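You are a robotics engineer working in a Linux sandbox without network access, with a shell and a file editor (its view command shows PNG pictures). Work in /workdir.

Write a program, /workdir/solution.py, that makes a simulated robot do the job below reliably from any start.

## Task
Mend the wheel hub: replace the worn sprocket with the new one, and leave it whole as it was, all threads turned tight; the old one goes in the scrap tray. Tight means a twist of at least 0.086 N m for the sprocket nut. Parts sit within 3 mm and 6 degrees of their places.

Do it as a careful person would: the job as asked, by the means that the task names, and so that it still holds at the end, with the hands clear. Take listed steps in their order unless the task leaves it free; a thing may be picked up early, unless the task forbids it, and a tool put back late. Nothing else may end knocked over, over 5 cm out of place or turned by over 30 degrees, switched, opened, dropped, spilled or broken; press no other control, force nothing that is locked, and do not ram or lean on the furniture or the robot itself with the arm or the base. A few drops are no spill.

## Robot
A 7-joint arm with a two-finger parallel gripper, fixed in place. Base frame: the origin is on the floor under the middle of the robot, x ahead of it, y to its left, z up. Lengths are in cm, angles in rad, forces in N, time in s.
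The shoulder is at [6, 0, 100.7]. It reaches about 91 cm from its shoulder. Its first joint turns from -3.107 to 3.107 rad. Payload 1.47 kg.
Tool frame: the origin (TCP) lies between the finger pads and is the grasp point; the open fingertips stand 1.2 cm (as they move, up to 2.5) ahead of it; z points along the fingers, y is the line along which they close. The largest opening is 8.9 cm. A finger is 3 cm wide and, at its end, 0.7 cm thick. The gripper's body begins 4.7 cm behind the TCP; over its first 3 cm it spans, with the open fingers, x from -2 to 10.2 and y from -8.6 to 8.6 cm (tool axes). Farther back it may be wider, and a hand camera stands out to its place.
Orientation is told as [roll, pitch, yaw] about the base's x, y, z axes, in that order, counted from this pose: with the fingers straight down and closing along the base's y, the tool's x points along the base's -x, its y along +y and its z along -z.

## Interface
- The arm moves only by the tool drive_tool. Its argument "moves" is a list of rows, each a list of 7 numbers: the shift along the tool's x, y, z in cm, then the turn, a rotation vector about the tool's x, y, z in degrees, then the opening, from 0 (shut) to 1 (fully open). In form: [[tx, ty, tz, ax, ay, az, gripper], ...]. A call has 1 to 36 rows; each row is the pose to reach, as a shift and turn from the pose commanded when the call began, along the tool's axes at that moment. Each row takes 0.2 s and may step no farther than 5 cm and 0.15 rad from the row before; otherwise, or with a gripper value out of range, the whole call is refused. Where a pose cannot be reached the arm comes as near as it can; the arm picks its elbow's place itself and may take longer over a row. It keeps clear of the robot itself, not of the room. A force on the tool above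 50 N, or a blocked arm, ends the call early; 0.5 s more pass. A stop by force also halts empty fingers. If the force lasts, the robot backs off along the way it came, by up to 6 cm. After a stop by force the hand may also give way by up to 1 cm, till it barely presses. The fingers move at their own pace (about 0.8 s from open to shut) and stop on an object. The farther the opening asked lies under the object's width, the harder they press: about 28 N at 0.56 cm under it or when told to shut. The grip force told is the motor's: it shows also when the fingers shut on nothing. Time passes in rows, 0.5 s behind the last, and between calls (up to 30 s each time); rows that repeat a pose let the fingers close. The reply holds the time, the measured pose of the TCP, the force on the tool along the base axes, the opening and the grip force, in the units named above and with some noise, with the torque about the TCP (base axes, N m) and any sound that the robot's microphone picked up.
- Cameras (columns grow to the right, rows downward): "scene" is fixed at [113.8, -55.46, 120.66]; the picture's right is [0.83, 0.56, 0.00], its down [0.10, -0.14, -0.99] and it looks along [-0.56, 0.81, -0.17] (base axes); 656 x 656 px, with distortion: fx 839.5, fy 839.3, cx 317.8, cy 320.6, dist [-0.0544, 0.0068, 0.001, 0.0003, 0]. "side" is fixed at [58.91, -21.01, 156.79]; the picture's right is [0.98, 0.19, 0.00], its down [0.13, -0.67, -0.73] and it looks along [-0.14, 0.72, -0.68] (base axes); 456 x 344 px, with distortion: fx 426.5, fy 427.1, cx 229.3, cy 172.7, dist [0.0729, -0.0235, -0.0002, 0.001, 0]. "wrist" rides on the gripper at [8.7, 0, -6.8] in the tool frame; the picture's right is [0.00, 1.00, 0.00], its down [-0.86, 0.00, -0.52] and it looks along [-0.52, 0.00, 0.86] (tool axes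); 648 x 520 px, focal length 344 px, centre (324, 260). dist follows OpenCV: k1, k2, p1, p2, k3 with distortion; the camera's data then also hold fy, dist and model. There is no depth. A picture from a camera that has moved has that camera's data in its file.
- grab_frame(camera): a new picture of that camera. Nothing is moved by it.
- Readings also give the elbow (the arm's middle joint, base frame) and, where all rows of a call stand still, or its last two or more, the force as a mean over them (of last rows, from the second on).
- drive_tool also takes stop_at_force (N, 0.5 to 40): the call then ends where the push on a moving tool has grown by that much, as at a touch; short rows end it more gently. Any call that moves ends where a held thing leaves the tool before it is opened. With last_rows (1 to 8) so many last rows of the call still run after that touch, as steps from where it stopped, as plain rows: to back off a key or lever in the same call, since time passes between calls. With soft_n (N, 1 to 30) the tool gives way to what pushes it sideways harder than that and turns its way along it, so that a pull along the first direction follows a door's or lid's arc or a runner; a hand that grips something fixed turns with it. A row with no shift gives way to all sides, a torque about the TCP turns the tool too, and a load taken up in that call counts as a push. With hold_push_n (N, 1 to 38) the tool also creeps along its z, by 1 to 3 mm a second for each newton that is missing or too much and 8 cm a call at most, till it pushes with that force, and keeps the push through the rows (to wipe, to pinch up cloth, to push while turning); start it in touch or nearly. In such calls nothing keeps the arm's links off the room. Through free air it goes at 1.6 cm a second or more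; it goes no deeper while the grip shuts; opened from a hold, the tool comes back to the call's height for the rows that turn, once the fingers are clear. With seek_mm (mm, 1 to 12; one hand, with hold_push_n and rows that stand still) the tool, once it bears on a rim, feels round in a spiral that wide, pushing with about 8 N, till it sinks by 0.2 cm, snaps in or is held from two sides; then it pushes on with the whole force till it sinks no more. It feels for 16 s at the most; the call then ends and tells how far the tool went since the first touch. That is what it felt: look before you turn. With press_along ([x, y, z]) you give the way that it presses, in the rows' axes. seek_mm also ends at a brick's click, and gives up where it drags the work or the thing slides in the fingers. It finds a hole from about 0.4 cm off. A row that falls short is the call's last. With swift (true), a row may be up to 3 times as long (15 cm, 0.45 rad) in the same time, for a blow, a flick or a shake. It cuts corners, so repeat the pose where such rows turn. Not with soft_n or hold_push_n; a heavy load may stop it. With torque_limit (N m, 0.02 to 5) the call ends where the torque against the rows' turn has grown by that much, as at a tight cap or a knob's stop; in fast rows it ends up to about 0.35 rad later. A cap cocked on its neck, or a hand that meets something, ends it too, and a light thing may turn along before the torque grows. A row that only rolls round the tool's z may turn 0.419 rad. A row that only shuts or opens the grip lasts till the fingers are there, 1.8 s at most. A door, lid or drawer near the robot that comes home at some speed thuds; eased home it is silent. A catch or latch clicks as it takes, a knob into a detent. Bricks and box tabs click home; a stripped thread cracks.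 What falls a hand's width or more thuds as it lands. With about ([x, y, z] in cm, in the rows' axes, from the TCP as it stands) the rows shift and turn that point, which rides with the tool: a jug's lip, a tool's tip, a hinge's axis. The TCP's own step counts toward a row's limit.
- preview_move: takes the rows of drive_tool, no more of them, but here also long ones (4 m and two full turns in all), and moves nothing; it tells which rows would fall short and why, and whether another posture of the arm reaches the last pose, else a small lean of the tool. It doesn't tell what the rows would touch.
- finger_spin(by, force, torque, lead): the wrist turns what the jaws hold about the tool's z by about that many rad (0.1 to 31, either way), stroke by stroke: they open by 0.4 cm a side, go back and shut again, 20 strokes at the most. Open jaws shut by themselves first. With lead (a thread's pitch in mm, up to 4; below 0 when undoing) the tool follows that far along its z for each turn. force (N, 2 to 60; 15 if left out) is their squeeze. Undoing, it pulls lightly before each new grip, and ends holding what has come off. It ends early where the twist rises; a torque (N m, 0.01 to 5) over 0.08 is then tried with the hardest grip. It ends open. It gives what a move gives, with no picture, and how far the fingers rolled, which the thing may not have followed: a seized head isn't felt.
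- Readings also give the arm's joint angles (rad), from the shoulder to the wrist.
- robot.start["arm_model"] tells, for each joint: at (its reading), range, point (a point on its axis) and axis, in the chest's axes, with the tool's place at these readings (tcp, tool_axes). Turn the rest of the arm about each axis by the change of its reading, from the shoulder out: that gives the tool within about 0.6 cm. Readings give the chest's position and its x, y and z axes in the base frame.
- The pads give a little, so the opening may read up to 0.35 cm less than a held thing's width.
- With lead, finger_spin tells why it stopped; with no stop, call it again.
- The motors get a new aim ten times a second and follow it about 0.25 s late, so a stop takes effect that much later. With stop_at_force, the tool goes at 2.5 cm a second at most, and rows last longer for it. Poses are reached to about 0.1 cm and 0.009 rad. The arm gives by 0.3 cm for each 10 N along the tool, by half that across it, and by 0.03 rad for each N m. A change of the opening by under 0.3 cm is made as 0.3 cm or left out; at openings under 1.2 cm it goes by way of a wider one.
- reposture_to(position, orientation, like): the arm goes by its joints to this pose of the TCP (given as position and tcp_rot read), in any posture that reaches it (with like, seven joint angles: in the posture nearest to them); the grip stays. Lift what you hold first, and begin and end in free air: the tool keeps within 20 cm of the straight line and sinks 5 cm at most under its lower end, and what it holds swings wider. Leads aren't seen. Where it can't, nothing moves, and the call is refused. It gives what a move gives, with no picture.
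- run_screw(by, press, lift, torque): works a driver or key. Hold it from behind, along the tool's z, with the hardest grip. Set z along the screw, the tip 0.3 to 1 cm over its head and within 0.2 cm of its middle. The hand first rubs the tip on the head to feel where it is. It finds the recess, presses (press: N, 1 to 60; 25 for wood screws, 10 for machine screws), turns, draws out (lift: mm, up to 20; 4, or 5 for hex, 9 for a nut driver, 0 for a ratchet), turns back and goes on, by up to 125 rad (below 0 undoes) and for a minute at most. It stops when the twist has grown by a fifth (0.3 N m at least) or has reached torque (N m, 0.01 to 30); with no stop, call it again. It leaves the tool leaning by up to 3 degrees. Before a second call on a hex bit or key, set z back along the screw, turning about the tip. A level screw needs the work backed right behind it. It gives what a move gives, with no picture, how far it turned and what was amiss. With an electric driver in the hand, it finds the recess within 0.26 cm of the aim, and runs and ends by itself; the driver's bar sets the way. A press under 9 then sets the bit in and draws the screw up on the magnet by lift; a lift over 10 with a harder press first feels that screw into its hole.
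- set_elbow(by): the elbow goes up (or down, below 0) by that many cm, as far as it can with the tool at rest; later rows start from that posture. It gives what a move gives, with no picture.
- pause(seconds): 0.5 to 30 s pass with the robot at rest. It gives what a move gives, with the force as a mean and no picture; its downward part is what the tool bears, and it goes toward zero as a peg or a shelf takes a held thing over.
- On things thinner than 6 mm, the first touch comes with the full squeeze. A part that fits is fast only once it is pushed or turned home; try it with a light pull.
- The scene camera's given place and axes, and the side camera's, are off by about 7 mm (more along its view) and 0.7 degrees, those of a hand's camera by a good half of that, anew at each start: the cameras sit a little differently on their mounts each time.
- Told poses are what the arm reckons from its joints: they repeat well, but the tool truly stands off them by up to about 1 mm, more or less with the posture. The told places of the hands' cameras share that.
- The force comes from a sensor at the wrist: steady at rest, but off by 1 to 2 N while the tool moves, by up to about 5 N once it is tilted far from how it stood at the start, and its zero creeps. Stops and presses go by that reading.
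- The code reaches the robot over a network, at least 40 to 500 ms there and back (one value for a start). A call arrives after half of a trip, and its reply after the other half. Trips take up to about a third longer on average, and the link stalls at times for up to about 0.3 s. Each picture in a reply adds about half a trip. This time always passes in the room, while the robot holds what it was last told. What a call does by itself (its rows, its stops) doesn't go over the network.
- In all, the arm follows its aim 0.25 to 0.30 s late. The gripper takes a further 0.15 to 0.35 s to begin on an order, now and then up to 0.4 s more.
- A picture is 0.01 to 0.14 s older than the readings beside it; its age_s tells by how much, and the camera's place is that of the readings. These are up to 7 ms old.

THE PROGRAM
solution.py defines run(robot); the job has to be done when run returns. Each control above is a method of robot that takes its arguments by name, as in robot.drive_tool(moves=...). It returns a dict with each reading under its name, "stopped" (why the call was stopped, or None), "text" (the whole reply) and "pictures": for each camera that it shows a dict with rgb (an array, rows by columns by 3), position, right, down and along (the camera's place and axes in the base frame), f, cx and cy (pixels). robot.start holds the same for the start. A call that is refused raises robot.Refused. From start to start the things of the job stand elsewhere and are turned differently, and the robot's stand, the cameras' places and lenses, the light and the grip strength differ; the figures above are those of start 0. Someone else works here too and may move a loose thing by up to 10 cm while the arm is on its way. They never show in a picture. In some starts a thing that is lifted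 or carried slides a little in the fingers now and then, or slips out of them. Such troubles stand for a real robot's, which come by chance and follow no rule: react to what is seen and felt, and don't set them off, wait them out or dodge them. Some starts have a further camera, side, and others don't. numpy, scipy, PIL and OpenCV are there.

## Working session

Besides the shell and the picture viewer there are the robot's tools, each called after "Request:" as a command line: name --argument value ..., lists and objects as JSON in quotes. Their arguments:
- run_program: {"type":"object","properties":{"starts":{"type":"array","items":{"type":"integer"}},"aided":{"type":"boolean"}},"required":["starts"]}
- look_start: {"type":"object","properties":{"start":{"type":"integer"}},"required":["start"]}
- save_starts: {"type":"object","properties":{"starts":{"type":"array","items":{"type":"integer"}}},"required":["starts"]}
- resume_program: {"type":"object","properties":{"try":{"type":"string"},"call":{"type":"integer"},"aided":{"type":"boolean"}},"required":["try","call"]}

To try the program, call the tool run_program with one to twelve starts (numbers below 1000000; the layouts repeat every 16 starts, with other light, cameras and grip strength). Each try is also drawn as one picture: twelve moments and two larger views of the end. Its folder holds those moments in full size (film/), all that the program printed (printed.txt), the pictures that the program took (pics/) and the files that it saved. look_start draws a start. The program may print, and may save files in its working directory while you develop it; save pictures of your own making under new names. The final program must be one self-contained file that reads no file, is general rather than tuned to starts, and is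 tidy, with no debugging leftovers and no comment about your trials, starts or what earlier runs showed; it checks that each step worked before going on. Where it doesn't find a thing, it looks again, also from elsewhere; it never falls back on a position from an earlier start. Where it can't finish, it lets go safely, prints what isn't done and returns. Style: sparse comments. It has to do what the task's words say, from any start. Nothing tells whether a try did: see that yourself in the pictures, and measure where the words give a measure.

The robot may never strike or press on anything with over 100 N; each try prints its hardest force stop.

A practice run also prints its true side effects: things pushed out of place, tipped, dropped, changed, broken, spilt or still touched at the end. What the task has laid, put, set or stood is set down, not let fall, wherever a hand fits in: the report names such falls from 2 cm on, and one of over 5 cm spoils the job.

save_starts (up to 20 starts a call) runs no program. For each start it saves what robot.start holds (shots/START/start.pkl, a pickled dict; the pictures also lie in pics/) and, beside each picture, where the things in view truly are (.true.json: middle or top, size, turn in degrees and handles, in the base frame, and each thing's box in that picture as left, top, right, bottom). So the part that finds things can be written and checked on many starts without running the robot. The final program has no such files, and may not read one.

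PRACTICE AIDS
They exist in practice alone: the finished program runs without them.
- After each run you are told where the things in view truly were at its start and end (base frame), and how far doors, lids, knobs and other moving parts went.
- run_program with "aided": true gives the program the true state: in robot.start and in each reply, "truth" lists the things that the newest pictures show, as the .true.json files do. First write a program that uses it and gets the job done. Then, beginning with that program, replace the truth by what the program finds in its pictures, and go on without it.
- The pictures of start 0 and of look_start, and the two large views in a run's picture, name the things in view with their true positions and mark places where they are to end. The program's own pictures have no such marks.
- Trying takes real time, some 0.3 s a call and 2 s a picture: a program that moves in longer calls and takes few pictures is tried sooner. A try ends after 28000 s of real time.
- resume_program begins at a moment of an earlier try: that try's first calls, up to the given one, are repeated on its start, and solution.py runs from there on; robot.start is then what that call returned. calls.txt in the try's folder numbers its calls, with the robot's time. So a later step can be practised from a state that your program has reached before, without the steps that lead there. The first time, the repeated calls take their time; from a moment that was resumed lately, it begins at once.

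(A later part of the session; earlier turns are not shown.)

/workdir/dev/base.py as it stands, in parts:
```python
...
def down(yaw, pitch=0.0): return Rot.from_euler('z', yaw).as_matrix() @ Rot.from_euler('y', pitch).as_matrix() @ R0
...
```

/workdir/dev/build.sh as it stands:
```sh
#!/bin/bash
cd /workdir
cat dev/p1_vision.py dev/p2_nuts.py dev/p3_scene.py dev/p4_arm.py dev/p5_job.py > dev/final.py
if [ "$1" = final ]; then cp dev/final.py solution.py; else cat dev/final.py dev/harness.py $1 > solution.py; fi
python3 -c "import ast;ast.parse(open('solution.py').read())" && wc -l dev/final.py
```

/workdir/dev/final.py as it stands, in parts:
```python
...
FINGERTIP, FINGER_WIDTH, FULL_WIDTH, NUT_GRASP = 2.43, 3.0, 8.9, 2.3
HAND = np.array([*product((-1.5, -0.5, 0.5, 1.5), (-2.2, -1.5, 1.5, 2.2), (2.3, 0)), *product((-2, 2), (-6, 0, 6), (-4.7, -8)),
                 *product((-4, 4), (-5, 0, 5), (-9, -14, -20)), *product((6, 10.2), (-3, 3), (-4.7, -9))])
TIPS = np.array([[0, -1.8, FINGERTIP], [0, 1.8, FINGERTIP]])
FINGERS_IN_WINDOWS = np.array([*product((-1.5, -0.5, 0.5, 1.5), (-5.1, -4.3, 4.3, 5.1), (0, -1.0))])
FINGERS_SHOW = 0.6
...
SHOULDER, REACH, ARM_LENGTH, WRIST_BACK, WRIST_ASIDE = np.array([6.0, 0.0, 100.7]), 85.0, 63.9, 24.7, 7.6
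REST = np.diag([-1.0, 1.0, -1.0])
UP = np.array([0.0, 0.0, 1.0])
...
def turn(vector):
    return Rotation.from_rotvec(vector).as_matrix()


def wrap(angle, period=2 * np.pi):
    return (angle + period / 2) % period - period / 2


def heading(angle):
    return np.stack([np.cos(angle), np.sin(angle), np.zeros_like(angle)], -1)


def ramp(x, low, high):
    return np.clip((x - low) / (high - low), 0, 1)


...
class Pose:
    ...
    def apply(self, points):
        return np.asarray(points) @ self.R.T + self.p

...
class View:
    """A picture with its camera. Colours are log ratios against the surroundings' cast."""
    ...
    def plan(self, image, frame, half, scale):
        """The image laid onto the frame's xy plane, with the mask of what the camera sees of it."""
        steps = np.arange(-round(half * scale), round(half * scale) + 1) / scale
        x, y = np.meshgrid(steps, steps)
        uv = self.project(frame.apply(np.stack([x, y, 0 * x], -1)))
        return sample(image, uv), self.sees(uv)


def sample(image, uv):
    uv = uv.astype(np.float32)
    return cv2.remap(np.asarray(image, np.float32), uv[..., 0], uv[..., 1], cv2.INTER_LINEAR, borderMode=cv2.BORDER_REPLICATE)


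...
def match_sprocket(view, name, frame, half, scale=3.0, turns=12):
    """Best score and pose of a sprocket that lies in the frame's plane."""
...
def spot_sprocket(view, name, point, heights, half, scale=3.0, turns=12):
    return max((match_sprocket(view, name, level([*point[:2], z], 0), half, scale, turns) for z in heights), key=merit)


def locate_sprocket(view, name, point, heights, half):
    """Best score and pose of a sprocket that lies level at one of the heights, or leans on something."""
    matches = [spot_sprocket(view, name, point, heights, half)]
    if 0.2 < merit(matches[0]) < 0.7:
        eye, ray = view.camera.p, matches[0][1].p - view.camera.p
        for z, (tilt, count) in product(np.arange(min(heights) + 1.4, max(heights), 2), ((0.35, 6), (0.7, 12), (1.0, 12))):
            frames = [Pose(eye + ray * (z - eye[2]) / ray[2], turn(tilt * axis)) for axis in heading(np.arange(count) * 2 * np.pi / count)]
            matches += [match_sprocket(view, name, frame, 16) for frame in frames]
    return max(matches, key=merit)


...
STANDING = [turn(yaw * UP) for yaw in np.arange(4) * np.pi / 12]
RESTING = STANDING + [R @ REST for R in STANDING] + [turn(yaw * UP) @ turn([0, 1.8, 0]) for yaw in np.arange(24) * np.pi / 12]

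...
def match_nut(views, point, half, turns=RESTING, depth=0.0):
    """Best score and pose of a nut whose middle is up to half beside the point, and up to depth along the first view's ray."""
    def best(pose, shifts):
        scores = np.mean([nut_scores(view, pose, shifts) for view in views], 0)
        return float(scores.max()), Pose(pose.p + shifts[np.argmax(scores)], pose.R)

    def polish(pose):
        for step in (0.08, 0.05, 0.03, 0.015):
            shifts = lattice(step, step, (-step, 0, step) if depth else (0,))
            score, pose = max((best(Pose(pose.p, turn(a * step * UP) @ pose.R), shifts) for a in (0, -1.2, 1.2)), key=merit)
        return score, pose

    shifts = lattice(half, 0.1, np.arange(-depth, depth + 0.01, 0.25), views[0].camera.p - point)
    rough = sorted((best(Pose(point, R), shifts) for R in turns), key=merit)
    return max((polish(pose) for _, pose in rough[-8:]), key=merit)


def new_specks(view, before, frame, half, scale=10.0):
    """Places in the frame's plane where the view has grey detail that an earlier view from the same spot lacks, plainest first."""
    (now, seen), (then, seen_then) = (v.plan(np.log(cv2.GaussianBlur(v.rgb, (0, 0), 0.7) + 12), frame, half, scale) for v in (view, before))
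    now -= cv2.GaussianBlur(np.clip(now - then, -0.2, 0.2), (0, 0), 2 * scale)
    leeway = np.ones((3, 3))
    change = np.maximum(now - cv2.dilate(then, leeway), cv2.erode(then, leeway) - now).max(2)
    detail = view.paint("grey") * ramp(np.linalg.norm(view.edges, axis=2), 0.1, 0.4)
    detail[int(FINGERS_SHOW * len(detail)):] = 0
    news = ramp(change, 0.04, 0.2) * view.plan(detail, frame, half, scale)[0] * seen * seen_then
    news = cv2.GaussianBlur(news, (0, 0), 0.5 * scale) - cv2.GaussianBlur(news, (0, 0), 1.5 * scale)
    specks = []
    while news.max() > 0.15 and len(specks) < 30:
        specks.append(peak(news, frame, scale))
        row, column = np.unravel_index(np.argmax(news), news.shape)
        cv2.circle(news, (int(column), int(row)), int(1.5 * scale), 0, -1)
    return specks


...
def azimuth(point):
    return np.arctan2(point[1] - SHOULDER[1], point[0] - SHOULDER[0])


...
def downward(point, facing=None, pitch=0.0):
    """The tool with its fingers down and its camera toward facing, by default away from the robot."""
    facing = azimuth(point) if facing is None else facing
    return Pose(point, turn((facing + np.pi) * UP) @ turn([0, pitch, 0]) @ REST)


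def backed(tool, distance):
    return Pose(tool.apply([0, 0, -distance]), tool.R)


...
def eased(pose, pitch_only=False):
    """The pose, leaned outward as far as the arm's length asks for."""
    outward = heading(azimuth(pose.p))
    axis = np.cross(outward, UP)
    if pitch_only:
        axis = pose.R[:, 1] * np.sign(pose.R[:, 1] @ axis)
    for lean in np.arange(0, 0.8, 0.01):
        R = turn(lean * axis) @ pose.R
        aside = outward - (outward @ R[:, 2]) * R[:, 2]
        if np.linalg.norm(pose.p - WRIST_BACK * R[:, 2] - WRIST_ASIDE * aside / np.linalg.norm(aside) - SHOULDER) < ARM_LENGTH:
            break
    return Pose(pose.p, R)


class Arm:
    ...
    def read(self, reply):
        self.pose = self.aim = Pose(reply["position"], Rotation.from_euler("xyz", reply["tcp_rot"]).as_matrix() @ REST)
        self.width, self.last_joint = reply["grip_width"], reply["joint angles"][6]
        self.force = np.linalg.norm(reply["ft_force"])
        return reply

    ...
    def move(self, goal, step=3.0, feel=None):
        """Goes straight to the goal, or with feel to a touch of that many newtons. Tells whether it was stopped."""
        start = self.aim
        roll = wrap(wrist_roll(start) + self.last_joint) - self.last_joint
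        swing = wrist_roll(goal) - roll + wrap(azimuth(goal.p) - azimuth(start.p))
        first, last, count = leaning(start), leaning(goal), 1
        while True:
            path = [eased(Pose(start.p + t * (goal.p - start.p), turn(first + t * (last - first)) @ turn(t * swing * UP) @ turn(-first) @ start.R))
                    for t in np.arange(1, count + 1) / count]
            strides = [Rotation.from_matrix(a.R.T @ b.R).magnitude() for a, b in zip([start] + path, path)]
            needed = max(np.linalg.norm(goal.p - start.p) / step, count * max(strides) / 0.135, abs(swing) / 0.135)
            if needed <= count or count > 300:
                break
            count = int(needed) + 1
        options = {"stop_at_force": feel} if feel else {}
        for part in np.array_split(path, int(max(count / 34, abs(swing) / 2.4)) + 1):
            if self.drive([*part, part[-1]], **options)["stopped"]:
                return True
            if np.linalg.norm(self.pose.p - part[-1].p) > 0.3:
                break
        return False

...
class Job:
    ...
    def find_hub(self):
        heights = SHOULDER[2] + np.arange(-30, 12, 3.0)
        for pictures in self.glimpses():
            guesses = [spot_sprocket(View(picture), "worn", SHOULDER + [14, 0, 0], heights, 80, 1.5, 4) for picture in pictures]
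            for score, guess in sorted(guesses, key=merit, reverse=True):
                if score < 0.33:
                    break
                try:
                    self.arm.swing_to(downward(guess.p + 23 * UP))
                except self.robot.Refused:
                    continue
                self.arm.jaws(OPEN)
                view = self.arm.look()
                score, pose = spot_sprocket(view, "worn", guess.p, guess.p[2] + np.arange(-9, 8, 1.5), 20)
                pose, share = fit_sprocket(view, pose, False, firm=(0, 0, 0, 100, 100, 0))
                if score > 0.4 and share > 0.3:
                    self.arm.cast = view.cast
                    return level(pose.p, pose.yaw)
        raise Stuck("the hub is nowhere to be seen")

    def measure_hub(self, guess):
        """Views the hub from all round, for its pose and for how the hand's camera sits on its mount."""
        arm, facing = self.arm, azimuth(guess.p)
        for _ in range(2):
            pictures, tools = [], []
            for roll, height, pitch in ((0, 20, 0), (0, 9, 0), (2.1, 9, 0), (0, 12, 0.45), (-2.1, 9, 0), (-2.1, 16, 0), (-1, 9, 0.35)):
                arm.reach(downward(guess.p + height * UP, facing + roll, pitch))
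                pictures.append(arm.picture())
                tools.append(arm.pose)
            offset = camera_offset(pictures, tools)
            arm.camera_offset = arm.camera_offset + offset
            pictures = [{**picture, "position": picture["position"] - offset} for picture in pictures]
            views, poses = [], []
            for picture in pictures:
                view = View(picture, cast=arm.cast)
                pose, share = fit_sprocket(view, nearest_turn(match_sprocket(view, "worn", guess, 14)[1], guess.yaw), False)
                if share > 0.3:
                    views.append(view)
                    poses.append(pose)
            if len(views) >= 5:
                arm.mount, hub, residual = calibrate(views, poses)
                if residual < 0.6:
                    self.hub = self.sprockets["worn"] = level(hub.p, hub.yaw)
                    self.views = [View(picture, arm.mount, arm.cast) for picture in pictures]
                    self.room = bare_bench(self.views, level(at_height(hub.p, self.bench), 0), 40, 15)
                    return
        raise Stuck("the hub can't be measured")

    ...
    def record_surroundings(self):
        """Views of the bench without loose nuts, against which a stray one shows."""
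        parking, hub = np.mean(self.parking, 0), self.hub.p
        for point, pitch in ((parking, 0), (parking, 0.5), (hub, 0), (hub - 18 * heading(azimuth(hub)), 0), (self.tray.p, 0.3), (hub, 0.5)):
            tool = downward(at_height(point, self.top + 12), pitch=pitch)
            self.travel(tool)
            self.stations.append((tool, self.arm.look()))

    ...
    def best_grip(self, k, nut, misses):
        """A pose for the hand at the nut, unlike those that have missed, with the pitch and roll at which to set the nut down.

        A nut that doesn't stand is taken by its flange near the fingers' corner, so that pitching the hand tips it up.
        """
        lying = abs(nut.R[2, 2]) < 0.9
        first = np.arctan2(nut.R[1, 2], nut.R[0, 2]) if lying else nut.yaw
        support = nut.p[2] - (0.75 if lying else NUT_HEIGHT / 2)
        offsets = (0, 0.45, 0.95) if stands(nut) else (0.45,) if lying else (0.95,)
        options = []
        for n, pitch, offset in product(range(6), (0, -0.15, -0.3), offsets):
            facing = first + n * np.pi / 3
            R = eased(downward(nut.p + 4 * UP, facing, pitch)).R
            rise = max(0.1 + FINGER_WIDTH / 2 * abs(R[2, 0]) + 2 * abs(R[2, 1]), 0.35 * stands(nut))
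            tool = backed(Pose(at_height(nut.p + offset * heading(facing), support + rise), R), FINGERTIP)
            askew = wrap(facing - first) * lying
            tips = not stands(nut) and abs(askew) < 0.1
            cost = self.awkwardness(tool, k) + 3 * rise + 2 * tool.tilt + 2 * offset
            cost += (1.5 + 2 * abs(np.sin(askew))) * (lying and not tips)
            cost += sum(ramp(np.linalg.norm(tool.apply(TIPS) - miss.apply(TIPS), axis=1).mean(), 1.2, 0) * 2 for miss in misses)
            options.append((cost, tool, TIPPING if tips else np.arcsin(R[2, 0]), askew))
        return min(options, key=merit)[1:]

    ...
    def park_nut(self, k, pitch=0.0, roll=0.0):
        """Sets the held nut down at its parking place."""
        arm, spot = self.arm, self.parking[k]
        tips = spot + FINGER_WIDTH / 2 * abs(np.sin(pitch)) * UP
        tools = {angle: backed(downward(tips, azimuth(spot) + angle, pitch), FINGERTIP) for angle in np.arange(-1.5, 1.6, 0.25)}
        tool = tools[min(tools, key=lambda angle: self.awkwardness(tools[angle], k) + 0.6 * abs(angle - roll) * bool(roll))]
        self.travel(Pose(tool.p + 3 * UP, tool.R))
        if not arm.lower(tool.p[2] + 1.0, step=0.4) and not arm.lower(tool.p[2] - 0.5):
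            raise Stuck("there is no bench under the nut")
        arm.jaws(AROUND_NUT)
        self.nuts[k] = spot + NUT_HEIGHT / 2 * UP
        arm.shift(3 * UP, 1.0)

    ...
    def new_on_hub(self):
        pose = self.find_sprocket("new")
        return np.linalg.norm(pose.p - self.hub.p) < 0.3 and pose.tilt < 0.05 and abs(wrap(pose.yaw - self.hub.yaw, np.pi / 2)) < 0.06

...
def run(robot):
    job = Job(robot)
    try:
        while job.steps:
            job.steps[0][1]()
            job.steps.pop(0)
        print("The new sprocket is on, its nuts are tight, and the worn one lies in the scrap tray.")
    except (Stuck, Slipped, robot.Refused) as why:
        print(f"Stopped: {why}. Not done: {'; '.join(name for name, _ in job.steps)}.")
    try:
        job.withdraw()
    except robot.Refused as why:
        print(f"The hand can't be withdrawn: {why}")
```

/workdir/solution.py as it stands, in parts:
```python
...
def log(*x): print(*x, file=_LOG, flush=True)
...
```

```bash
cd /workdir && cp dev/final.py dev/final_022.py && python3 - <<'E'
def sub(path, pairs):
    s=open(path).read()
    for a,b in pairs:
        assert s.count(a)==1,(path,a)
        s=s.replace(a,b)
    open(path,'w').write(s)
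sub('dev/p1_vision.py',[
("""HAND = np.array([*product((-1.5, -0.5, 0.5, 1.5), (-2.2, -1.5, 1.5, 2.2), (2.3, 0)), *product((-2, 2), (-6, 0, 6), (-4.7, -8)),
                 *product((-4, 4), (-5, 0, 5), (-9, -14, -20)), *product((6, 10.2), (-3, 3), (-4.7, -9))])""",
"""HAND = np.array([*product((-1.5, -0.5, 0.5, 1.5), (-2.2, -1.5, 1.5, 2.2), (2.3, 0)),
                 *product((-2, 2), (-6, 0, 6), (-4.7, -8)),
                 *product((-4, 4), (-5, 0, 5), (-9, -14, -20)),
                 *product((6, 10.2), (-3, 3), (-4.7, -9))])"""),
("""    uv = uv.astype(np.float32)
    return cv2.remap(np.asarray(image, np.float32), uv[..., 0], uv[..., 1], cv2.INTER_LINEAR, borderMode=cv2.BORDER_REPLICATE)""",
"""    image, uv = np.asarray(image, np.float32), uv.astype(np.float32)
    return cv2.remap(image, uv[..., 0], uv[..., 1], cv2.INTER_LINEAR, borderMode=cv2.BORDER_REPLICATE)"""),
("""        for z, (tilt, count) in product(np.arange(min(heights) + 1.4, max(heights), 2), ((0.35, 6), (0.7, 12), (1.0, 12))):
            frames = [Pose(eye + ray * (z - eye[2]) / ray[2], turn(tilt * axis)) for axis in heading(np.arange(count) * 2 * np.pi / count)]
            matches += [match_sprocket(view, name, frame, 16) for frame in frames]
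""",
"""        leans = [turn(tilt * axis) for tilt, count in ((0.35, 6), (0.7, 12), (1.0, 12))
                 for axis in heading(np.arange(count) * 2 * np.pi / count)]
        for z, R in product(np.arange(min(heights) + 1.4, max(heights), 2), leans):
            matches.append(match_sprocket(view, name, Pose(eye + ray * (z - eye[2]) / ray[2], R), 16))
"""),
])
sub('dev/p2_nuts.py',[
("""RESTING = STANDING + [R @ REST for R in STANDING] + [turn(yaw * UP) @ turn([0, 1.8, 0]) for yaw in np.arange(24) * np.pi / 12]""",
"""LYING = [turn(yaw * UP) @ turn([0, 1.8, 0]) for yaw in np.arange(24) * np.pi / 12]
RESTING = STANDING + [R @ REST for R in STANDING] + LYING"""),
('''"""Best score and pose of a nut whose middle is up to half beside the point, and up to depth along the first view's ray."""''',
'''"""Best score and pose of a nut up to half beside the point, and up to depth along the first view's ray."""'''),
('''"""Places in the frame's plane where the view has grey detail that an earlier view from the same spot lacks, plainest first."""
    (now, seen), (then, seen_then) = (v.plan(np.log(cv2.GaussianBlur(v.rgb, (0, 0), 0.7) + 12), frame, half, scale) for v in (view, before))''',
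'''"""Places in the frame's plane with grey detail that an earlier view from the same spot lacks, plainest first."""
    (now, seen), (then, seen_then) = (v.plan(np.log(cv2.GaussianBlur(v.rgb, (0, 0), 0.7) + 12), frame, half, scale)
                                      for v in (view, before))'''),
])
sub('dev/p4_arm.py',[
("""        if np.linalg.norm(pose.p - WRIST_BACK * R[:, 2] - WRIST_ASIDE * aside / np.linalg.norm(aside) - SHOULDER) < ARM_LENGTH:""",
"""        wrist = pose.p - WRIST_BACK * R[:, 2] - WRIST_ASIDE * aside / np.linalg.norm(aside)
        if np.linalg.norm(wrist - SHOULDER) < ARM_LENGTH:"""),
("""            path = [eased(Pose(start.p + t * (goal.p - start.p), turn(first + t * (last - first)) @ turn(t * swing * UP) @ turn(-first) @ start.R))
""",
"""            path = [eased(Pose(start.p + t * (goal.p - start.p),
                               turn(first + t * (last - first)) @ turn(t * swing * UP) @ turn(-first) @ start.R))
"""),
])
sub('dev/p5_job.py',[
("""            guesses = [spot_sprocket(View(picture), "worn", SHOULDER + [14, 0, 0], heights, 80, 1.5, 4) for picture in pictures]""",
"""            guesses = [spot_sprocket(View(picture), "worn", SHOULDER + [14, 0, 0], heights, 80, 1.5, 4)
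                       for picture in pictures]"""),
("""            for roll, height, pitch in ((0, 20, 0), (0, 9, 0), (2.1, 9, 0), (0, 12, 0.45), (-2.1, 9, 0), (-2.1, 16, 0), (-1, 9, 0.35)):""",
"""            for roll, height, pitch in ((0, 20, 0), (0, 9, 0), (2.1, 9, 0), (0, 12, 0.45),
                                        (-2.1, 9, 0), (-2.1, 16, 0), (-1, 9, 0.35)):"""),
("""        for point, pitch in ((parking, 0), (parking, 0.5), (hub, 0), (hub - 18 * heading(azimuth(hub)), 0), (self.tray.p, 0.3), (hub, 0.5)):""",
"""        near = hub - 18 * heading(azimuth(hub))
        for point, pitch in ((parking, 0), (parking, 0.5), (hub, 0), (near, 0), (self.tray.p, 0.3), (hub, 0.5)):"""),
('''"""A pose for the hand at the nut, unlike those that have missed, with the pitch and roll at which to set the nut down.''',
'''"""A pose for the hand at the nut, unlike those that have missed, and the pitch and roll for setting it down.'''),
("""            cost += sum(ramp(np.linalg.norm(tool.apply(TIPS) - miss.apply(TIPS), axis=1).mean(), 1.2, 0) * 2 for miss in misses)""",
"""            for miss in misses:
                cost += 2 * ramp(np.linalg.norm(tool.apply(TIPS) - miss.apply(TIPS), axis=1).mean(), 1.2, 0)"""),
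("""        tools = {angle: backed(downward(tips, azimuth(spot) + angle, pitch), FINGERTIP) for angle in np.arange(-1.5, 1.6, 0.25)}""",
"""        tools = {angle: backed(downward(tips, azimuth(spot) + angle, pitch), FINGERTIP)
                 for angle in np.arange(-1.5, 1.6, 0.25)}"""),
("""        return np.linalg.norm(pose.p - self.hub.p) < 0.3 and pose.tilt < 0.05 and abs(wrap(pose.yaw - self.hub.yaw, np.pi / 2)) < 0.06""",
"""        askew = abs(wrap(pose.yaw - self.hub.yaw, np.pi / 2))
        return np.linalg.norm(pose.p - self.hub.p) < 0.3 and pose.tilt < 0.05 and askew < 0.06"""),
("except (Stuck, Slipped, robot.Refused) as why:","except (Stuck, Slipped, ValueError, robot.Refused) as why:"),
])
E
dev/build.sh final; awk 'length>125' solution.py | wc -l; diff dev/final_022.py solution.py | head -120; tail -20 solution.py
```

```text
1253 dev/final.py
0
21,22c21,24
< HAND = np.array([*product((-1.5, -0.5, 0.5, 1.5), (-2.2, -1.5, 1.5, 2.2), (2.3, 0)), *product((-2, 2), (-6, 0, 6), (-4.7, -8)),
<                  *product((-4, 4), (-5, 0, 5), (-9, -14, -20)), *product((6, 10.2), (-3, 3), (-4.7, -9))])
---
> HAND = np.array([*product((-1.5, -0.5, 0.5, 1.5), (-2.2, -1.5, 1.5, 2.2), (2.3, 0)),
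>                  *product((-2, 2), (-6, 0, 6), (-4.7, -8)),
>                  *product((-4, 4), (-5, 0, 5), (-9, -14, -20)),
>                  *product((6, 10.2), (-3, 3), (-4.7, -9))])
149,150c151,152
<     uv = uv.astype(np.float32)
<     return cv2.remap(np.asarray(image, np.float32), uv[..., 0], uv[..., 1], cv2.INTER_LINEAR, borderMode=cv2.BORDER_REPLICATE)
---
>     image, uv = np.asarray(image, np.float32), uv.astype(np.float32)
>     return cv2.remap(image, uv[..., 0], uv[..., 1], cv2.INTER_LINEAR, borderMode=cv2.BORDER_REPLICATE)
218,220c220,223
<         for z, (tilt, count) in product(np.arange(min(heights) + 1.4, max(heights), 2), ((0.35, 6), (0.7, 12), (1.0, 12))):
<             frames = [Pose(eye + ray * (z - eye[2]) / ray[2], turn(tilt * axis)) for axis in heading(np.arange(count) * 2 * np.pi / count)]
<             matches += [match_sprocket(view, name, frame, 16) for frame in frames]
---
>         leans = [turn(tilt * axis) for tilt, count in ((0.35, 6), (0.7, 12), (1.0, 12))
>                  for axis in heading(np.arange(count) * 2 * np.pi / count)]
>         for z, R in product(np.arange(min(heights) + 1.4, max(heights), 2), leans):
>             matches.append(match_sprocket(view, name, Pose(eye + ray * (z - eye[2]) / ray[2], R), 16))
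326c329,330
< RESTING = STANDING + [R @ REST for R in STANDING] + [turn(yaw * UP) @ turn([0, 1.8, 0]) for yaw in np.arange(24) * np.pi / 12]
---
> LYING = [turn(yaw * UP) @ turn([0, 1.8, 0]) for yaw in np.arange(24) * np.pi / 12]
> RESTING = STANDING + [R @ REST for R in STANDING] + LYING
353c357
<     """Best score and pose of a nut whose middle is up to half beside the point, and up to depth along the first view's ray."""
---
>     """Best score and pose of a nut up to half beside the point, and up to depth along the first view's ray."""
370,371c374,376
<     """Places in the frame's plane where the view has grey detail that an earlier view from the same spot lacks, plainest first."""
<     (now, seen), (then, seen_then) = (v.plan(np.log(cv2.GaussianBlur(v.rgb, (0, 0), 0.7) + 12), frame, half, scale) for v in (view, before))
---
>     """Places in the frame's plane with grey detail that an earlier view from the same spot lacks, plainest first."""
>     (now, seen), (then, seen_then) = (v.plan(np.log(cv2.GaussianBlur(v.rgb, (0, 0), 0.7) + 12), frame, half, scale)
>                                       for v in (view, before))
463c468,469
<         if np.linalg.norm(pose.p - WRIST_BACK * R[:, 2] - WRIST_ASIDE * aside / np.linalg.norm(aside) - SHOULDER) < ARM_LENGTH:
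---
>         wrist = pose.p - WRIST_BACK * R[:, 2] - WRIST_ASIDE * aside / np.linalg.norm(aside)
>         if np.linalg.norm(wrist - SHOULDER) < ARM_LENGTH:
500c506,507
<             path = [eased(Pose(start.p + t * (goal.p - start.p), turn(first + t * (last - first)) @ turn(t * swing * UP) @ turn(-first) @ start.R))
---
>             path = [eased(Pose(start.p + t * (goal.p - start.p),
>                                turn(first + t * (last - first)) @ turn(t * swing * UP) @ turn(-first) @ start.R))
663c670,671
<             guesses = [spot_sprocket(View(picture), "worn", SHOULDER + [14, 0, 0], heights, 80, 1.5, 4) for picture in pictures]
---
>             guesses = [spot_sprocket(View(picture), "worn", SHOULDER + [14, 0, 0], heights, 80, 1.5, 4)
>                        for picture in pictures]
685c693,694
<             for roll, height, pitch in ((0, 20, 0), (0, 9, 0), (2.1, 9, 0), (0, 12, 0.45), (-2.1, 9, 0), (-2.1, 16, 0), (-1, 9, 0.35)):
---
>             for roll, height, pitch in ((0, 20, 0), (0, 9, 0), (2.1, 9, 0), (0, 12, 0.45),
>                                         (-2.1, 9, 0), (-2.1, 16, 0), (-1, 9, 0.35)):
767c776,777
<         for point, pitch in ((parking, 0), (parking, 0.5), (hub, 0), (hub - 18 * heading(azimuth(hub)), 0), (self.tray.p, 0.3), (hub, 0.5)):
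---
>         near = hub - 18 * heading(azimuth(hub))
>         for point, pitch in ((parking, 0), (parking, 0.5), (hub, 0), (near, 0), (self.tray.p, 0.3), (hub, 0.5)):
844c854
<         """A pose for the hand at the nut, unlike those that have missed, with the pitch and roll at which to set the nut down.
---
>         """A pose for the hand at the nut, unlike those that have missed, and the pitch and roll for setting it down.
862c872,873
<             cost += sum(ramp(np.linalg.norm(tool.apply(TIPS) - miss.apply(TIPS), axis=1).mean(), 1.2, 0) * 2 for miss in misses)
---
>             for miss in misses:
>                 cost += 2 * ramp(np.linalg.norm(tool.apply(TIPS) - miss.apply(TIPS), axis=1).mean(), 1.2, 0)
922c933,934
<         tools = {angle: backed(downward(tips, azimuth(spot) + angle, pitch), FINGERTIP) for angle in np.arange(-1.5, 1.6, 0.25)}
---
>         tools = {angle: backed(downward(tips, azimuth(spot) + angle, pitch), FINGERTIP)
>                  for angle in np.arange(-1.5, 1.6, 0.25)}
1199c1211,1212
<         return np.linalg.norm(pose.p - self.hub.p) < 0.3 and pose.tilt < 0.05 and abs(wrap(pose.yaw - self.hub.yaw, np.pi / 2)) < 0.06
---
>         askew = abs(wrap(pose.yaw - self.hub.yaw, np.pi / 2))
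>         return np.linalg.norm(pose.p - self.hub.p) < 0.3 and pose.tilt < 0.05 and askew < 0.06
1235c1248
<     except (Stuck, Slipped, robot.Refused) as why:
---
>     except (Stuck, Slipped, ValueError, robot.Refused) as why:
        if arm.held:
            arm.held = False
            arm.lower(self.bench + 1, 4, 0.3)
            arm.jaws(AROUND_NUT if arm.width < 3 else OPEN)
        arm.rise(self.top + 15)


def run(robot):
    job = Job(robot)
    try:
        while job.steps:
            job.steps[0][1]()
            job.steps.pop(0)
        print("The new sprocket is on, its nuts are tight, and the worn one lies in the scrap tray.")
    except (Stuck, Slipped, ValueError, robot.Refused) as why:
        print(f"Stopped: {why}. Not done: {'; '.join(name for name, _ in job.steps)}.")
    try:
        job.withdraw()
    except robot.Refused as why:
        print(f"The hand can't be withdrawn: {why}")
```

Request:
run_program --starts '[308,309,310,311,312,313,314,315,316,317,318,319]'

```text
start 308: the program ran to its end; ended at 1778 s after 333 calls; force stops 0; side effects: none; picture: runs/023_start308/film.png
truly, at the start (base frame, cm): new sprocket middle [49.1, 57.6, 81.5], turned 0.0 degrees; sprocket nut middle [58.9, 32.9, 90.3], turned -45.0 degrees; sprocket nut middle [54.8, 37.0, 90.3], turned -45.0 degrees; sprocket nut middle [50.7, 32.9, 90.3], turned -45.0 degrees; sprocket nut middle [54.8, 28.8, 90.3], turned -45.0 degrees; worn sprocket middle [54.8, 32.9, 89.5], turned -45.0 degrees; scrap tray top [35.0, 43.5, 80.4], turned -45.0 degrees
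truly, at the end (base frame, cm): new sprocket middle [54.8, 32.8, 89.5], turned -45.0 degrees; sprocket nut middle [58.9, 32.9, 90.3], turned -130.0 degrees; sprocket nut middle [54.8, 37.0, 90.3], turned -120.0 degrees; sprocket nut middle [50.7, 32.9, 90.3], turned -125.0 degrees; sprocket nut middle [54.8, 28.8, 90.3], turned -130.0 degrees; worn sprocket middle [35.0, 43.6, 80.7], turned -45.0 degrees; scrap tray top [35.0, 43.5, 80.4], turned -45.0 degrees; scrap tray middle [35.0, 43.5, 81.5], turned -45.0 degrees; sprocket rest middle [49.1, 57.6, 80.6], turned -45.0 degrees; wheel hub leaflet middle [73.6, 68.6, 93.3], turned -47.0 degrees
The new sprocket is on, its nuts are tight, and the worn one lies in the scrap tray.

start 309: the program ran to its end; ended at 1831 s after 360 calls; force stops 0; side effects: none; picture: runs/023_start309/film.png
truly, at the start (base frame, cm): new sprocket middle [42.1, 50.6, 81.5], turned 0.0 degrees; sprocket nut middle [51.8, 25.8, 90.3], turned -45.0 degrees; sprocket nut middle [47.7, 29.9, 90.3], turned -45.0 degrees; sprocket nut middle [43.6, 25.8, 90.3], turned -45.0 degrees; sprocket nut middle [47.7, 21.7, 90.3], turned -45.0 degrees; worn sprocket middle [47.7, 25.8, 89.5], turned -45.0 degrees; scrap tray top [27.9, 36.4, 80.4], turned -45.0 degrees; scrap tray middle [27.9, 36.4, 81.5], turned -45.0 degrees
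truly, at the end (base frame, cm): new sprocket middle [47.7, 25.9, 89.5], turned -45.0 degrees; sprocket nut middle [51.8, 25.8, 90.3], turned -130.0 degrees; sprocket nut middle [47.7, 29.9, 90.3], turned -123.0 degrees; sprocket nut middle [43.6, 25.8, 90.3], turned -125.0 degrees; sprocket nut middle [47.7, 21.7, 90.3], turned 170.0 degrees; worn sprocket middle [28.0, 36.6, 80.7], turned -45.0 degrees; scrap tray top [27.9, 36.4, 80.4], turned -45.0 degrees; scrap tray middle [27.9, 36.4, 81.5], turned -45.0 degrees; sprocket rest middle [42.1, 50.5, 80.6], turned -45.0 degrees; wheel hub leaflet middle [69.0, 57.9, 93.3], turned -54.0 degrees
The new sprocket is on, its nuts are tight, and the worn one lies in the scrap tray.

start 310: the program ran to its end; ended at 2025 s after 403 calls; force stops 0; side effects: none; picture: runs/023_start310/film.png
truly, at the start (base frame, cm): new sprocket middle [49.1, 50.6, 81.5], turned 0.0 degrees; sprocket nut middle [58.9, 25.8, 90.3], turned -45.0 degrees; sprocket nut middle [54.8, 29.9, 90.3], turned -45.0 degrees; sprocket nut middle [50.7, 25.8, 90.3], turned -45.0 degrees; sprocket nut middle [54.8, 21.7, 90.3], turned -45.0 degrees; worn sprocket middle [54.8, 25.8, 89.5], turned -45.0 degrees; scrap tray top [35.0, 36.4, 80.4], turned -45.0 degrees; scrap tray middle [35.0, 36.4, 81.5], turned -45.0 degrees; sprocket rest middle [49.1, 50.6, 80.6], turned -45.0 degrees
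truly, at the end (base frame, cm): new sprocket middle [54.8, 25.8, 89.5], turned -45.0 degrees; sprocket nut middle [58.9, 25.8, 90.3], turned -131.0 degrees; sprocket nut middle [54.8, 29.9, 90.3], turned -126.0 degrees; sprocket nut middle [50.7, 25.8, 90.3], turned 112.0 degrees; sprocket nut middle [54.8, 21.7, 90.3], turned -133.0 degrees; worn sprocket middle [35.2, 36.7, 80.7], turned -45.0 degrees; scrap tray top [35.0, 36.4, 80.4], turned -45.0 degrees; scrap tray middle [35.0, 36.4, 81.5], turned -45.0 degrees; sprocket rest middle [49.1, 50.6, 80.6], turned -45.0 degrees; wheel hub leaflet middle [75.5, 57.2, 93.3], turned -39.0 degrees
The new sprocket is on, its nuts are tight, and the worn one lies in the scrap tray.

start 311: the program ran to its end; ended at 2431 s after 726 calls; force stops 0; side effects: none; picture: runs/023_start311/film.png
truly, at the start (base frame, cm): new sprocket middle [49.1, 50.6, 81.5], turned 0.0 degrees; sprocket nut middle [58.9, 25.8, 90.3], turned -45.0 degrees; sprocket nut middle [54.8, 29.9, 90.3], turned -45.0 degrees; sprocket nut middle [50.7, 25.8, 90.3], turned -45.0 degrees; sprocket nut middle [54.8, 21.7, 90.3], turned -45.0 degrees; worn sprocket middle [54.8, 25.8, 89.5], turned -45.0 degrees; scrap tray top [35.0, 36.4, 80.4], turned -45.0 degrees; scrap tray middle [35.0, 36.4, 81.5], turned -45.0 degrees
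truly, at the end (base frame, cm): new sprocket middle [54.8, 25.8, 89.5], turned -45.0 degrees; sprocket nut middle [58.9, 25.8, 90.3], turned -131.0 degrees; sprocket nut middle [54.8, 29.9, 90.3], turned -128.0 degrees; sprocket nut middle [50.7, 25.8, 90.3], turned -127.0 degrees; sprocket nut middle [54.8, 21.7, 90.3], turned 98.0 degrees; worn sprocket middle [35.1, 36.5, 80.7], turned -45.0 degrees; scrap tray top [35.0, 36.4, 80.4], turned -45.0 degrees; scrap tray middle [35.0, 36.4, 81.5], turned -45.0 degrees; sprocket rest middle [49.1, 50.5, 80.6], turned -45.0 degrees; wheel hub leaflet middle [77.6, 56.9, 93.3], turned -52.0 degrees
The new sprocket is on, its nuts are tight, and the worn one lies in the scrap tray.

start 312: the program ran to its end; ended at 1890 s after 322 calls; force stops 0; side effects: none; picture: runs/023_start312/film.png
truly, at the start (base frame, cm): new sprocket middle [56.2, 50.6, 81.5], turned 0.0 degrees; sprocket nut middle [66.0, 25.8, 90.3], turned -45.0 degrees; sprocket nut middle [61.9, 29.9, 90.3], turned -45.0 degrees; sprocket nut middle [57.8, 25.8, 90.3], turned -45.0 degrees; sprocket nut middle [61.9, 21.7, 90.3], turned -45.0 degrees; worn sprocket middle [61.9, 25.8, 89.5], turned -45.0 degrees; scrap tray top [42.1, 36.4, 80.4], turned -45.0 degrees; scrap tray middle [42.1, 36.4, 81.5], turned -45.0 degrees
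truly, at the end (base frame, cm): new sprocket middle [61.9, 25.9, 89.5], turned -45.0 degrees; sprocket nut middle [66.0, 25.8, 90.3], turned -138.0 degrees; sprocket nut middle [61.9, 29.9, 90.3], turned -132.0 degrees; sprocket nut middle [57.8, 25.8, 90.3], turned -134.0 degrees; sprocket nut middle [61.9, 21.7, 90.3], turned -77.0 degrees; worn sprocket middle [42.1, 36.6, 80.7], turned -45.0 degrees; scrap tray top [42.1, 36.4, 80.4], turned -45.0 degrees; scrap tray middle [42.1, 36.4, 81.5], turned -45.0 degrees; sprocket rest middle [56.1, 50.6, 80.6], turned -45.0 degrees; wheel hub leaflet middle [83.2, 57.4, 93.3], turned -44.0 degrees
The new sprocket is on, its nuts are tight, and the worn one lies in the scrap tray.

start 313: the program ran to its end; ended at 2326 s after 515 calls; force stops 0; side effects: none; picture: runs/023_start313/film.png
truly, at the start (base frame, cm): new sprocket middle [60.5, 11.0, 81.5], turned -45.0 degrees; sprocket nut middle [49.9, -13.4, 90.3], turned -90.0 degrees; sprocket nut middle [49.9, -7.6, 90.3], turned -90.0 degrees; sprocket nut middle [44.1, -7.6, 90.3], turned -90.0 degrees; sprocket nut middle [44.1, -13.4, 90.3], turned -90.0 degrees; worn sprocket middle [47.0, -10.5, 89.5], turned -90.0 degrees; scrap tray top [40.5, 11.0, 80.4], turned -90.0 degrees
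truly, at the end (base frame, cm): new sprocket middle [47.0, -10.5, 89.5], turned -90.0 degrees; sprocket nut middle [49.9, -13.4, 90.3], turned -175.0 degrees; sprocket nut middle [49.9, -7.6, 90.3], turned -164.0 degrees; sprocket nut middle [44.1, -7.6, 90.3], turned -171.0 degrees; sprocket nut middle [44.1, -13.4, 90.3], turned -175.0 degrees; worn sprocket middle [40.6, 10.9, 80.7], turned -90.0 degrees; scrap tray top [40.5, 11.0, 80.4], turned -90.0 degrees; scrap tray middle [40.5, 11.0, 81.5], turned -90.0 degrees; sprocket rest middle [60.4, 10.8, 80.6], turned -90.0 degrees; wheel hub leaflet middle [84.8, -9.0, 93.3], turned -80.0 degrees
The new sprocket is on, its nuts are tight, and the worn one lies in the scrap tray.

start 314: the program ran to its end; ended at 1866 s after 325 calls; force stops 0; side effects: none; picture: runs/023_start314/film.png
truly, at the start (base frame, cm): new sprocket middle [45.6, 54.1, 81.5], turned 0.0 degrees; sprocket nut middle [55.4, 29.4, 90.3], turned -45.0 degrees; sprocket nut middle [51.3, 33.5, 90.3], turned -45.0 degrees; sprocket nut middle [47.2, 29.4, 90.3], turned -45.0 degrees; sprocket nut middle [51.3, 25.3, 90.3], turned -45.0 degrees; worn sprocket middle [51.3, 29.4, 89.5], turned -45.0 degrees; scrap tray top [31.5, 40.0, 80.4], turned -45.0 degrees; scrap tray middle [31.5, 40.0, 81.5], turned -45.0 degrees
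truly, at the end (base frame, cm): new sprocket middle [51.2, 29.4, 89.5], turned -45.0 degrees; sprocket nut middle [55.4, 29.4, 90.3], turned -127.0 degrees; sprocket nut middle [51.3, 33.5, 90.3], turned -120.0 degrees; sprocket nut middle [47.2, 29.4, 90.3], turned -122.0 degrees; sprocket nut middle [51.3, 25.3, 90.3], turned -129.0 degrees; worn sprocket middle [31.5, 40.1, 80.7], turned -45.0 degrees; scrap tray top [31.5, 40.0, 80.4], turned -45.0 degrees; scrap tray middle [31.5, 40.0, 81.5], turned -45.0 degrees; sprocket rest middle [45.5, 54.0, 80.6], turned -45.0 degrees; wheel hub leaflet middle [69.8, 64.7, 93.3], turned -51.0 degrees
The new sprocket is on, its nuts are tight, and the worn one lies in the scrap tray.

start 315: the program ran to its end; ended at 1771 s after 331 calls; force stops 0; side effects: none; picture: runs/023_start315/film.png
truly, at the start (base frame, cm): new sprocket middle [42.1, 50.6, 81.5], turned 0.0 degrees; sprocket nut middle [51.8, 25.8, 90.3], turned -45.0 degrees; sprocket nut middle [47.7, 29.9, 90.3], turned -45.0 degrees; sprocket nut middle [43.6, 25.8, 90.3], turned -45.0 degrees; sprocket nut middle [47.7, 21.7, 90.3], turned -45.0 degrees; worn sprocket middle [47.7, 25.8, 89.5], turned -45.0 degrees; scrap tray top [27.9, 36.4, 80.4], turned -45.0 degrees; scrap tray middle [27.9, 36.4, 81.5], turned -45.0 degrees
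truly, at the end (base frame, cm): new sprocket middle [47.7, 25.8, 89.5], turned -45.0 degrees; sprocket nut middle [51.8, 25.8, 90.3], turned -131.0 degrees; sprocket nut middle [47.7, 29.9, 90.3], turned -122.0 degrees; sprocket nut middle [43.6, 25.8, 90.3], turned -124.0 degrees; sprocket nut middle [47.7, 21.7, 90.3], turned -130.0 degrees; worn sprocket middle [28.0, 36.6, 80.7], turned -45.0 degrees; scrap tray top [27.9, 36.4, 80.4], turned -45.0 degrees; scrap tray middle [27.9, 36.4, 81.5], turned -45.0 degrees; sprocket rest middle [42.0, 50.5, 80.6], turned -45.0 degrees; wheel hub leaflet middle [71.5, 54.8, 93.3], turned -42.0 degrees
The new sprocket is on, its nuts are tight, and the worn one lies in the scrap tray.

start 316: the program ran to its end; ended at 1985 s after 404 calls; force stops 0; side effects: none; picture: runs/023_start316/film.png
truly, at the start (base frame, cm): new sprocket middle [52.7, 54.1, 81.5], turned 0.0 degrees; sprocket nut middle [62.4, 29.4, 90.3], turned -45.0 degrees; sprocket nut middle [58.3, 33.5, 90.3], turned -45.0 degrees; sprocket nut middle [54.2, 29.4, 90.3], turned -45.0 degrees; sprocket nut middle [58.3, 25.3, 90.3], turned -45.0 degrees; worn sprocket middle [58.3, 29.4, 89.5], turned -45.0 degrees; scrap tray top [38.5, 40.0, 80.4], turned -45.0 degrees; scrap tray middle [38.5, 40.0, 81.5], turned -45.0 degrees
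truly, at the end (base frame, cm): new sprocket middle [58.4, 29.4, 89.5], turned -45.0 degrees; sprocket nut middle [62.4, 29.4, 90.3], turned -129.0 degrees; sprocket nut middle [58.3, 33.5, 90.3], turned -124.0 degrees; sprocket nut middle [54.2, 29.4, 90.3], turned -126.0 degrees; sprocket nut middle [58.3, 25.3, 90.3], turned -133.0 degrees; worn sprocket middle [38.6, 40.2, 80.7], turned -45.0 degrees; scrap tray top [38.5, 40.0, 80.4], turned -45.0 degrees; scrap tray middle [38.5, 40.0, 81.5], turned -45.0 degrees; sprocket rest middle [52.6, 54.1, 80.6], turned -45.0 degrees; wheel hub leaflet middle [80.9, 61.3, 93.3], turned -46.0 degrees
The new sprocket is on, its nuts are tight, and the worn one lies in the scrap tray.

start 317: the program ran to its end; ended at 1906 s after 374 calls; force stops 0; side effects: none; picture: runs/023_start317/film.png
truly, at the start (base frame, cm): new sprocket middle [56.2, 50.6, 81.5], turned 0.0 degrees; sprocket nut middle [66.0, 25.8, 90.3], turned -45.0 degrees; sprocket nut middle [61.9, 29.9, 90.3], turned -45.0 degrees; sprocket nut middle [57.8, 25.8, 90.3], turned -45.0 degrees; sprocket nut middle [61.9, 21.7, 90.3], turned -45.0 degrees; worn sprocket middle [61.9, 25.8, 89.5], turned -45.0 degrees; scrap tray top [42.1, 36.4, 80.4], turned -45.0 degrees; scrap tray middle [42.1, 36.4, 81.5], turned -45.0 degrees
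truly, at the end (base frame, cm): new sprocket middle [61.9, 25.8, 89.5], turned -45.0 degrees; sprocket nut middle [66.0, 25.8, 90.3], turned -136.0 degrees; sprocket nut middle [61.9, 29.9, 90.3], turned -131.0 degrees; sprocket nut middle [57.8, 25.8, 90.3], turned -134.0 degrees; sprocket nut middle [61.9, 21.7, 90.3], turned -78.0 degrees; worn sprocket middle [42.2, 36.6, 80.7], turned -45.0 degrees; scrap tray top [42.1, 36.4, 80.4], turned -45.0 degrees; scrap tray middle [42.1, 36.4, 81.5], turned -45.0 degrees; sprocket rest middle [56.1, 50.5, 80.6], turned -45.0 degrees; wheel hub leaflet middle [79.8, 59.9, 93.3], turned -49.0 degrees
The new sprocket is on, its nuts are tight, and the worn one lies in the scrap tray.

start 318: the program ran to its end; ended at 1944 s after 329 calls; force stops 0; side effects: none; picture: runs/023_start318/film.png
truly, at the start (base frame, cm): new sprocket middle [60.5, 6.0, 81.5], turned -45.0 degrees; sprocket nut middle [49.9, -18.4, 90.3], turned -90.0 degrees; sprocket nut middle [49.9, -12.6, 90.3], turned -90.0 degrees; sprocket nut middle [44.1, -12.6, 90.3], turned -90.0 degrees; sprocket nut middle [44.1, -18.4, 90.3], turned -90.0 degrees; worn sprocket middle [47.0, -15.5, 89.5], turned -90.0 degrees; scrap tray top [40.5, 6.0, 80.4], turned -90.0 degrees; scrap tray middle [40.5, 6.0, 81.5], turned -90.0 degrees; sprocket rest middle [60.5, 6.0, 80.6], turned -90.0 degrees
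truly, at the end (base frame, cm): new sprocket middle [47.0, -15.5, 89.5], turned -89.0 degrees; sprocket nut middle [49.9, -18.4, 90.3], turned 177.0 degrees; sprocket nut middle [49.9, -12.6, 90.3], turned -175.0 degrees; sprocket nut middle [44.1, -12.6, 90.3], turned -179.0 degrees; sprocket nut middle [44.1, -18.4, 90.3], turned 50.0 degrees; worn sprocket middle [40.5, 5.7, 80.7], turned -88.0 degrees; scrap tray top [40.5, 6.0, 80.4], turned -90.0 degrees; scrap tray middle [40.5, 6.0, 81.5], turned -90.0 degrees; sprocket rest middle [60.4, 6.0, 80.6], turned -90.0 degrees; wheel hub leaflet middle [83.3, -8.7, 93.3], turned -95.0 degrees
The new sprocket is on, its nuts are tight, and the worn one lies in the scrap tray.

start 319: the program ran to its end; ended at 1894 s after 320 calls; force stops 0; side effects: none; picture: runs/023_start319/film.png
truly, at the start (base frame, cm): new sprocket middle [4.0, 60.5, 81.5], turned 45.0 degrees; sprocket nut middle [28.4, 49.9, 90.3], turned 0.0 degrees; sprocket nut middle [22.6, 49.9, 90.3], turned 0.0 degrees; sprocket nut middle [22.6, 44.1, 90.3], turned 0.0 degrees; sprocket nut middle [28.4, 44.1, 90.3], turned 0.0 degrees; worn sprocket middle [25.5, 47.0, 89.5], turned 0.0 degrees; scrap tray top [4.0, 40.5, 80.4], turned 0.0 degrees; scrap tray middle [4.0, 40.5, 81.5], turned 0.0 degrees; sprocket rest middle [4.0, 60.5, 80.6], turned 0.0 degrees
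truly, at the end (base frame, cm): new sprocket middle [25.5, 47.0, 89.5], turned 0.0 degrees; sprocket nut middle [28.4, 49.9, 90.3], turned -33.0 degrees; sprocket nut middle [22.6, 49.9, 90.3], turned -168.0 degrees; sprocket nut middle [22.6, 44.1, 90.3], turned -89.0 degrees; sprocket nut middle [28.4, 44.1, 90.3], turned -38.0 degrees; worn sprocket middle [4.0, 40.5, 80.7], turned 0.0 degrees; scrap tray top [4.0, 40.5, 80.4], turned 0.0 degrees; scrap tray middle [4.0, 40.5, 81.5], turned 0.0 degrees; sprocket rest middle [4.1, 60.4, 80.6], turned 0.0 degrees; wheel hub leaflet middle [28.4, 82.5, 93.3], turned -4.0 degrees
The new sprocket is on, its nuts are tight, and the worn one lies in the scrap tray.
```

```bash
cd /workdir && ls runs/023_start311 && head -5 runs/023_start311/calls.txt | cut -c1-250; for s in 308 309 310 311 312 313 314 315 316 317 318 319; do echo "$s: $(grep -c -i 'left the' runs/023_start$s/calls.txt) $(grep -c -i 'thud' runs/023_start$s/calls.txt) $(wc -l < runs/023_start$s/calls.txt) pics $(ls runs/023_start$s/pics | grep -c png)"; done
```

```text
calls.txt
film
film.png
pics
printed.txt
solution.py
1 4.7 s reposture_to
2 6.7 s drive_tool
3 6.7 s grab_frame
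4 8.2 s drive_tool
5 8.3 s grab_frame
308: 0 0 333 pics 72
309: 0 0 360 pics 81
310: 0 0 403 pics 89
311: 0 0 726 pics 155
312: 0 0 322 pics 72
313: 0 0 515 pics 113
314: 0 0 325 pics 72
315: 0 0 331 pics 72
316: 0 0 404 pics 88
317: 0 0 374 pics 80
318: 0 0 329 pics 72
319: 0 0 320 pics 69
```

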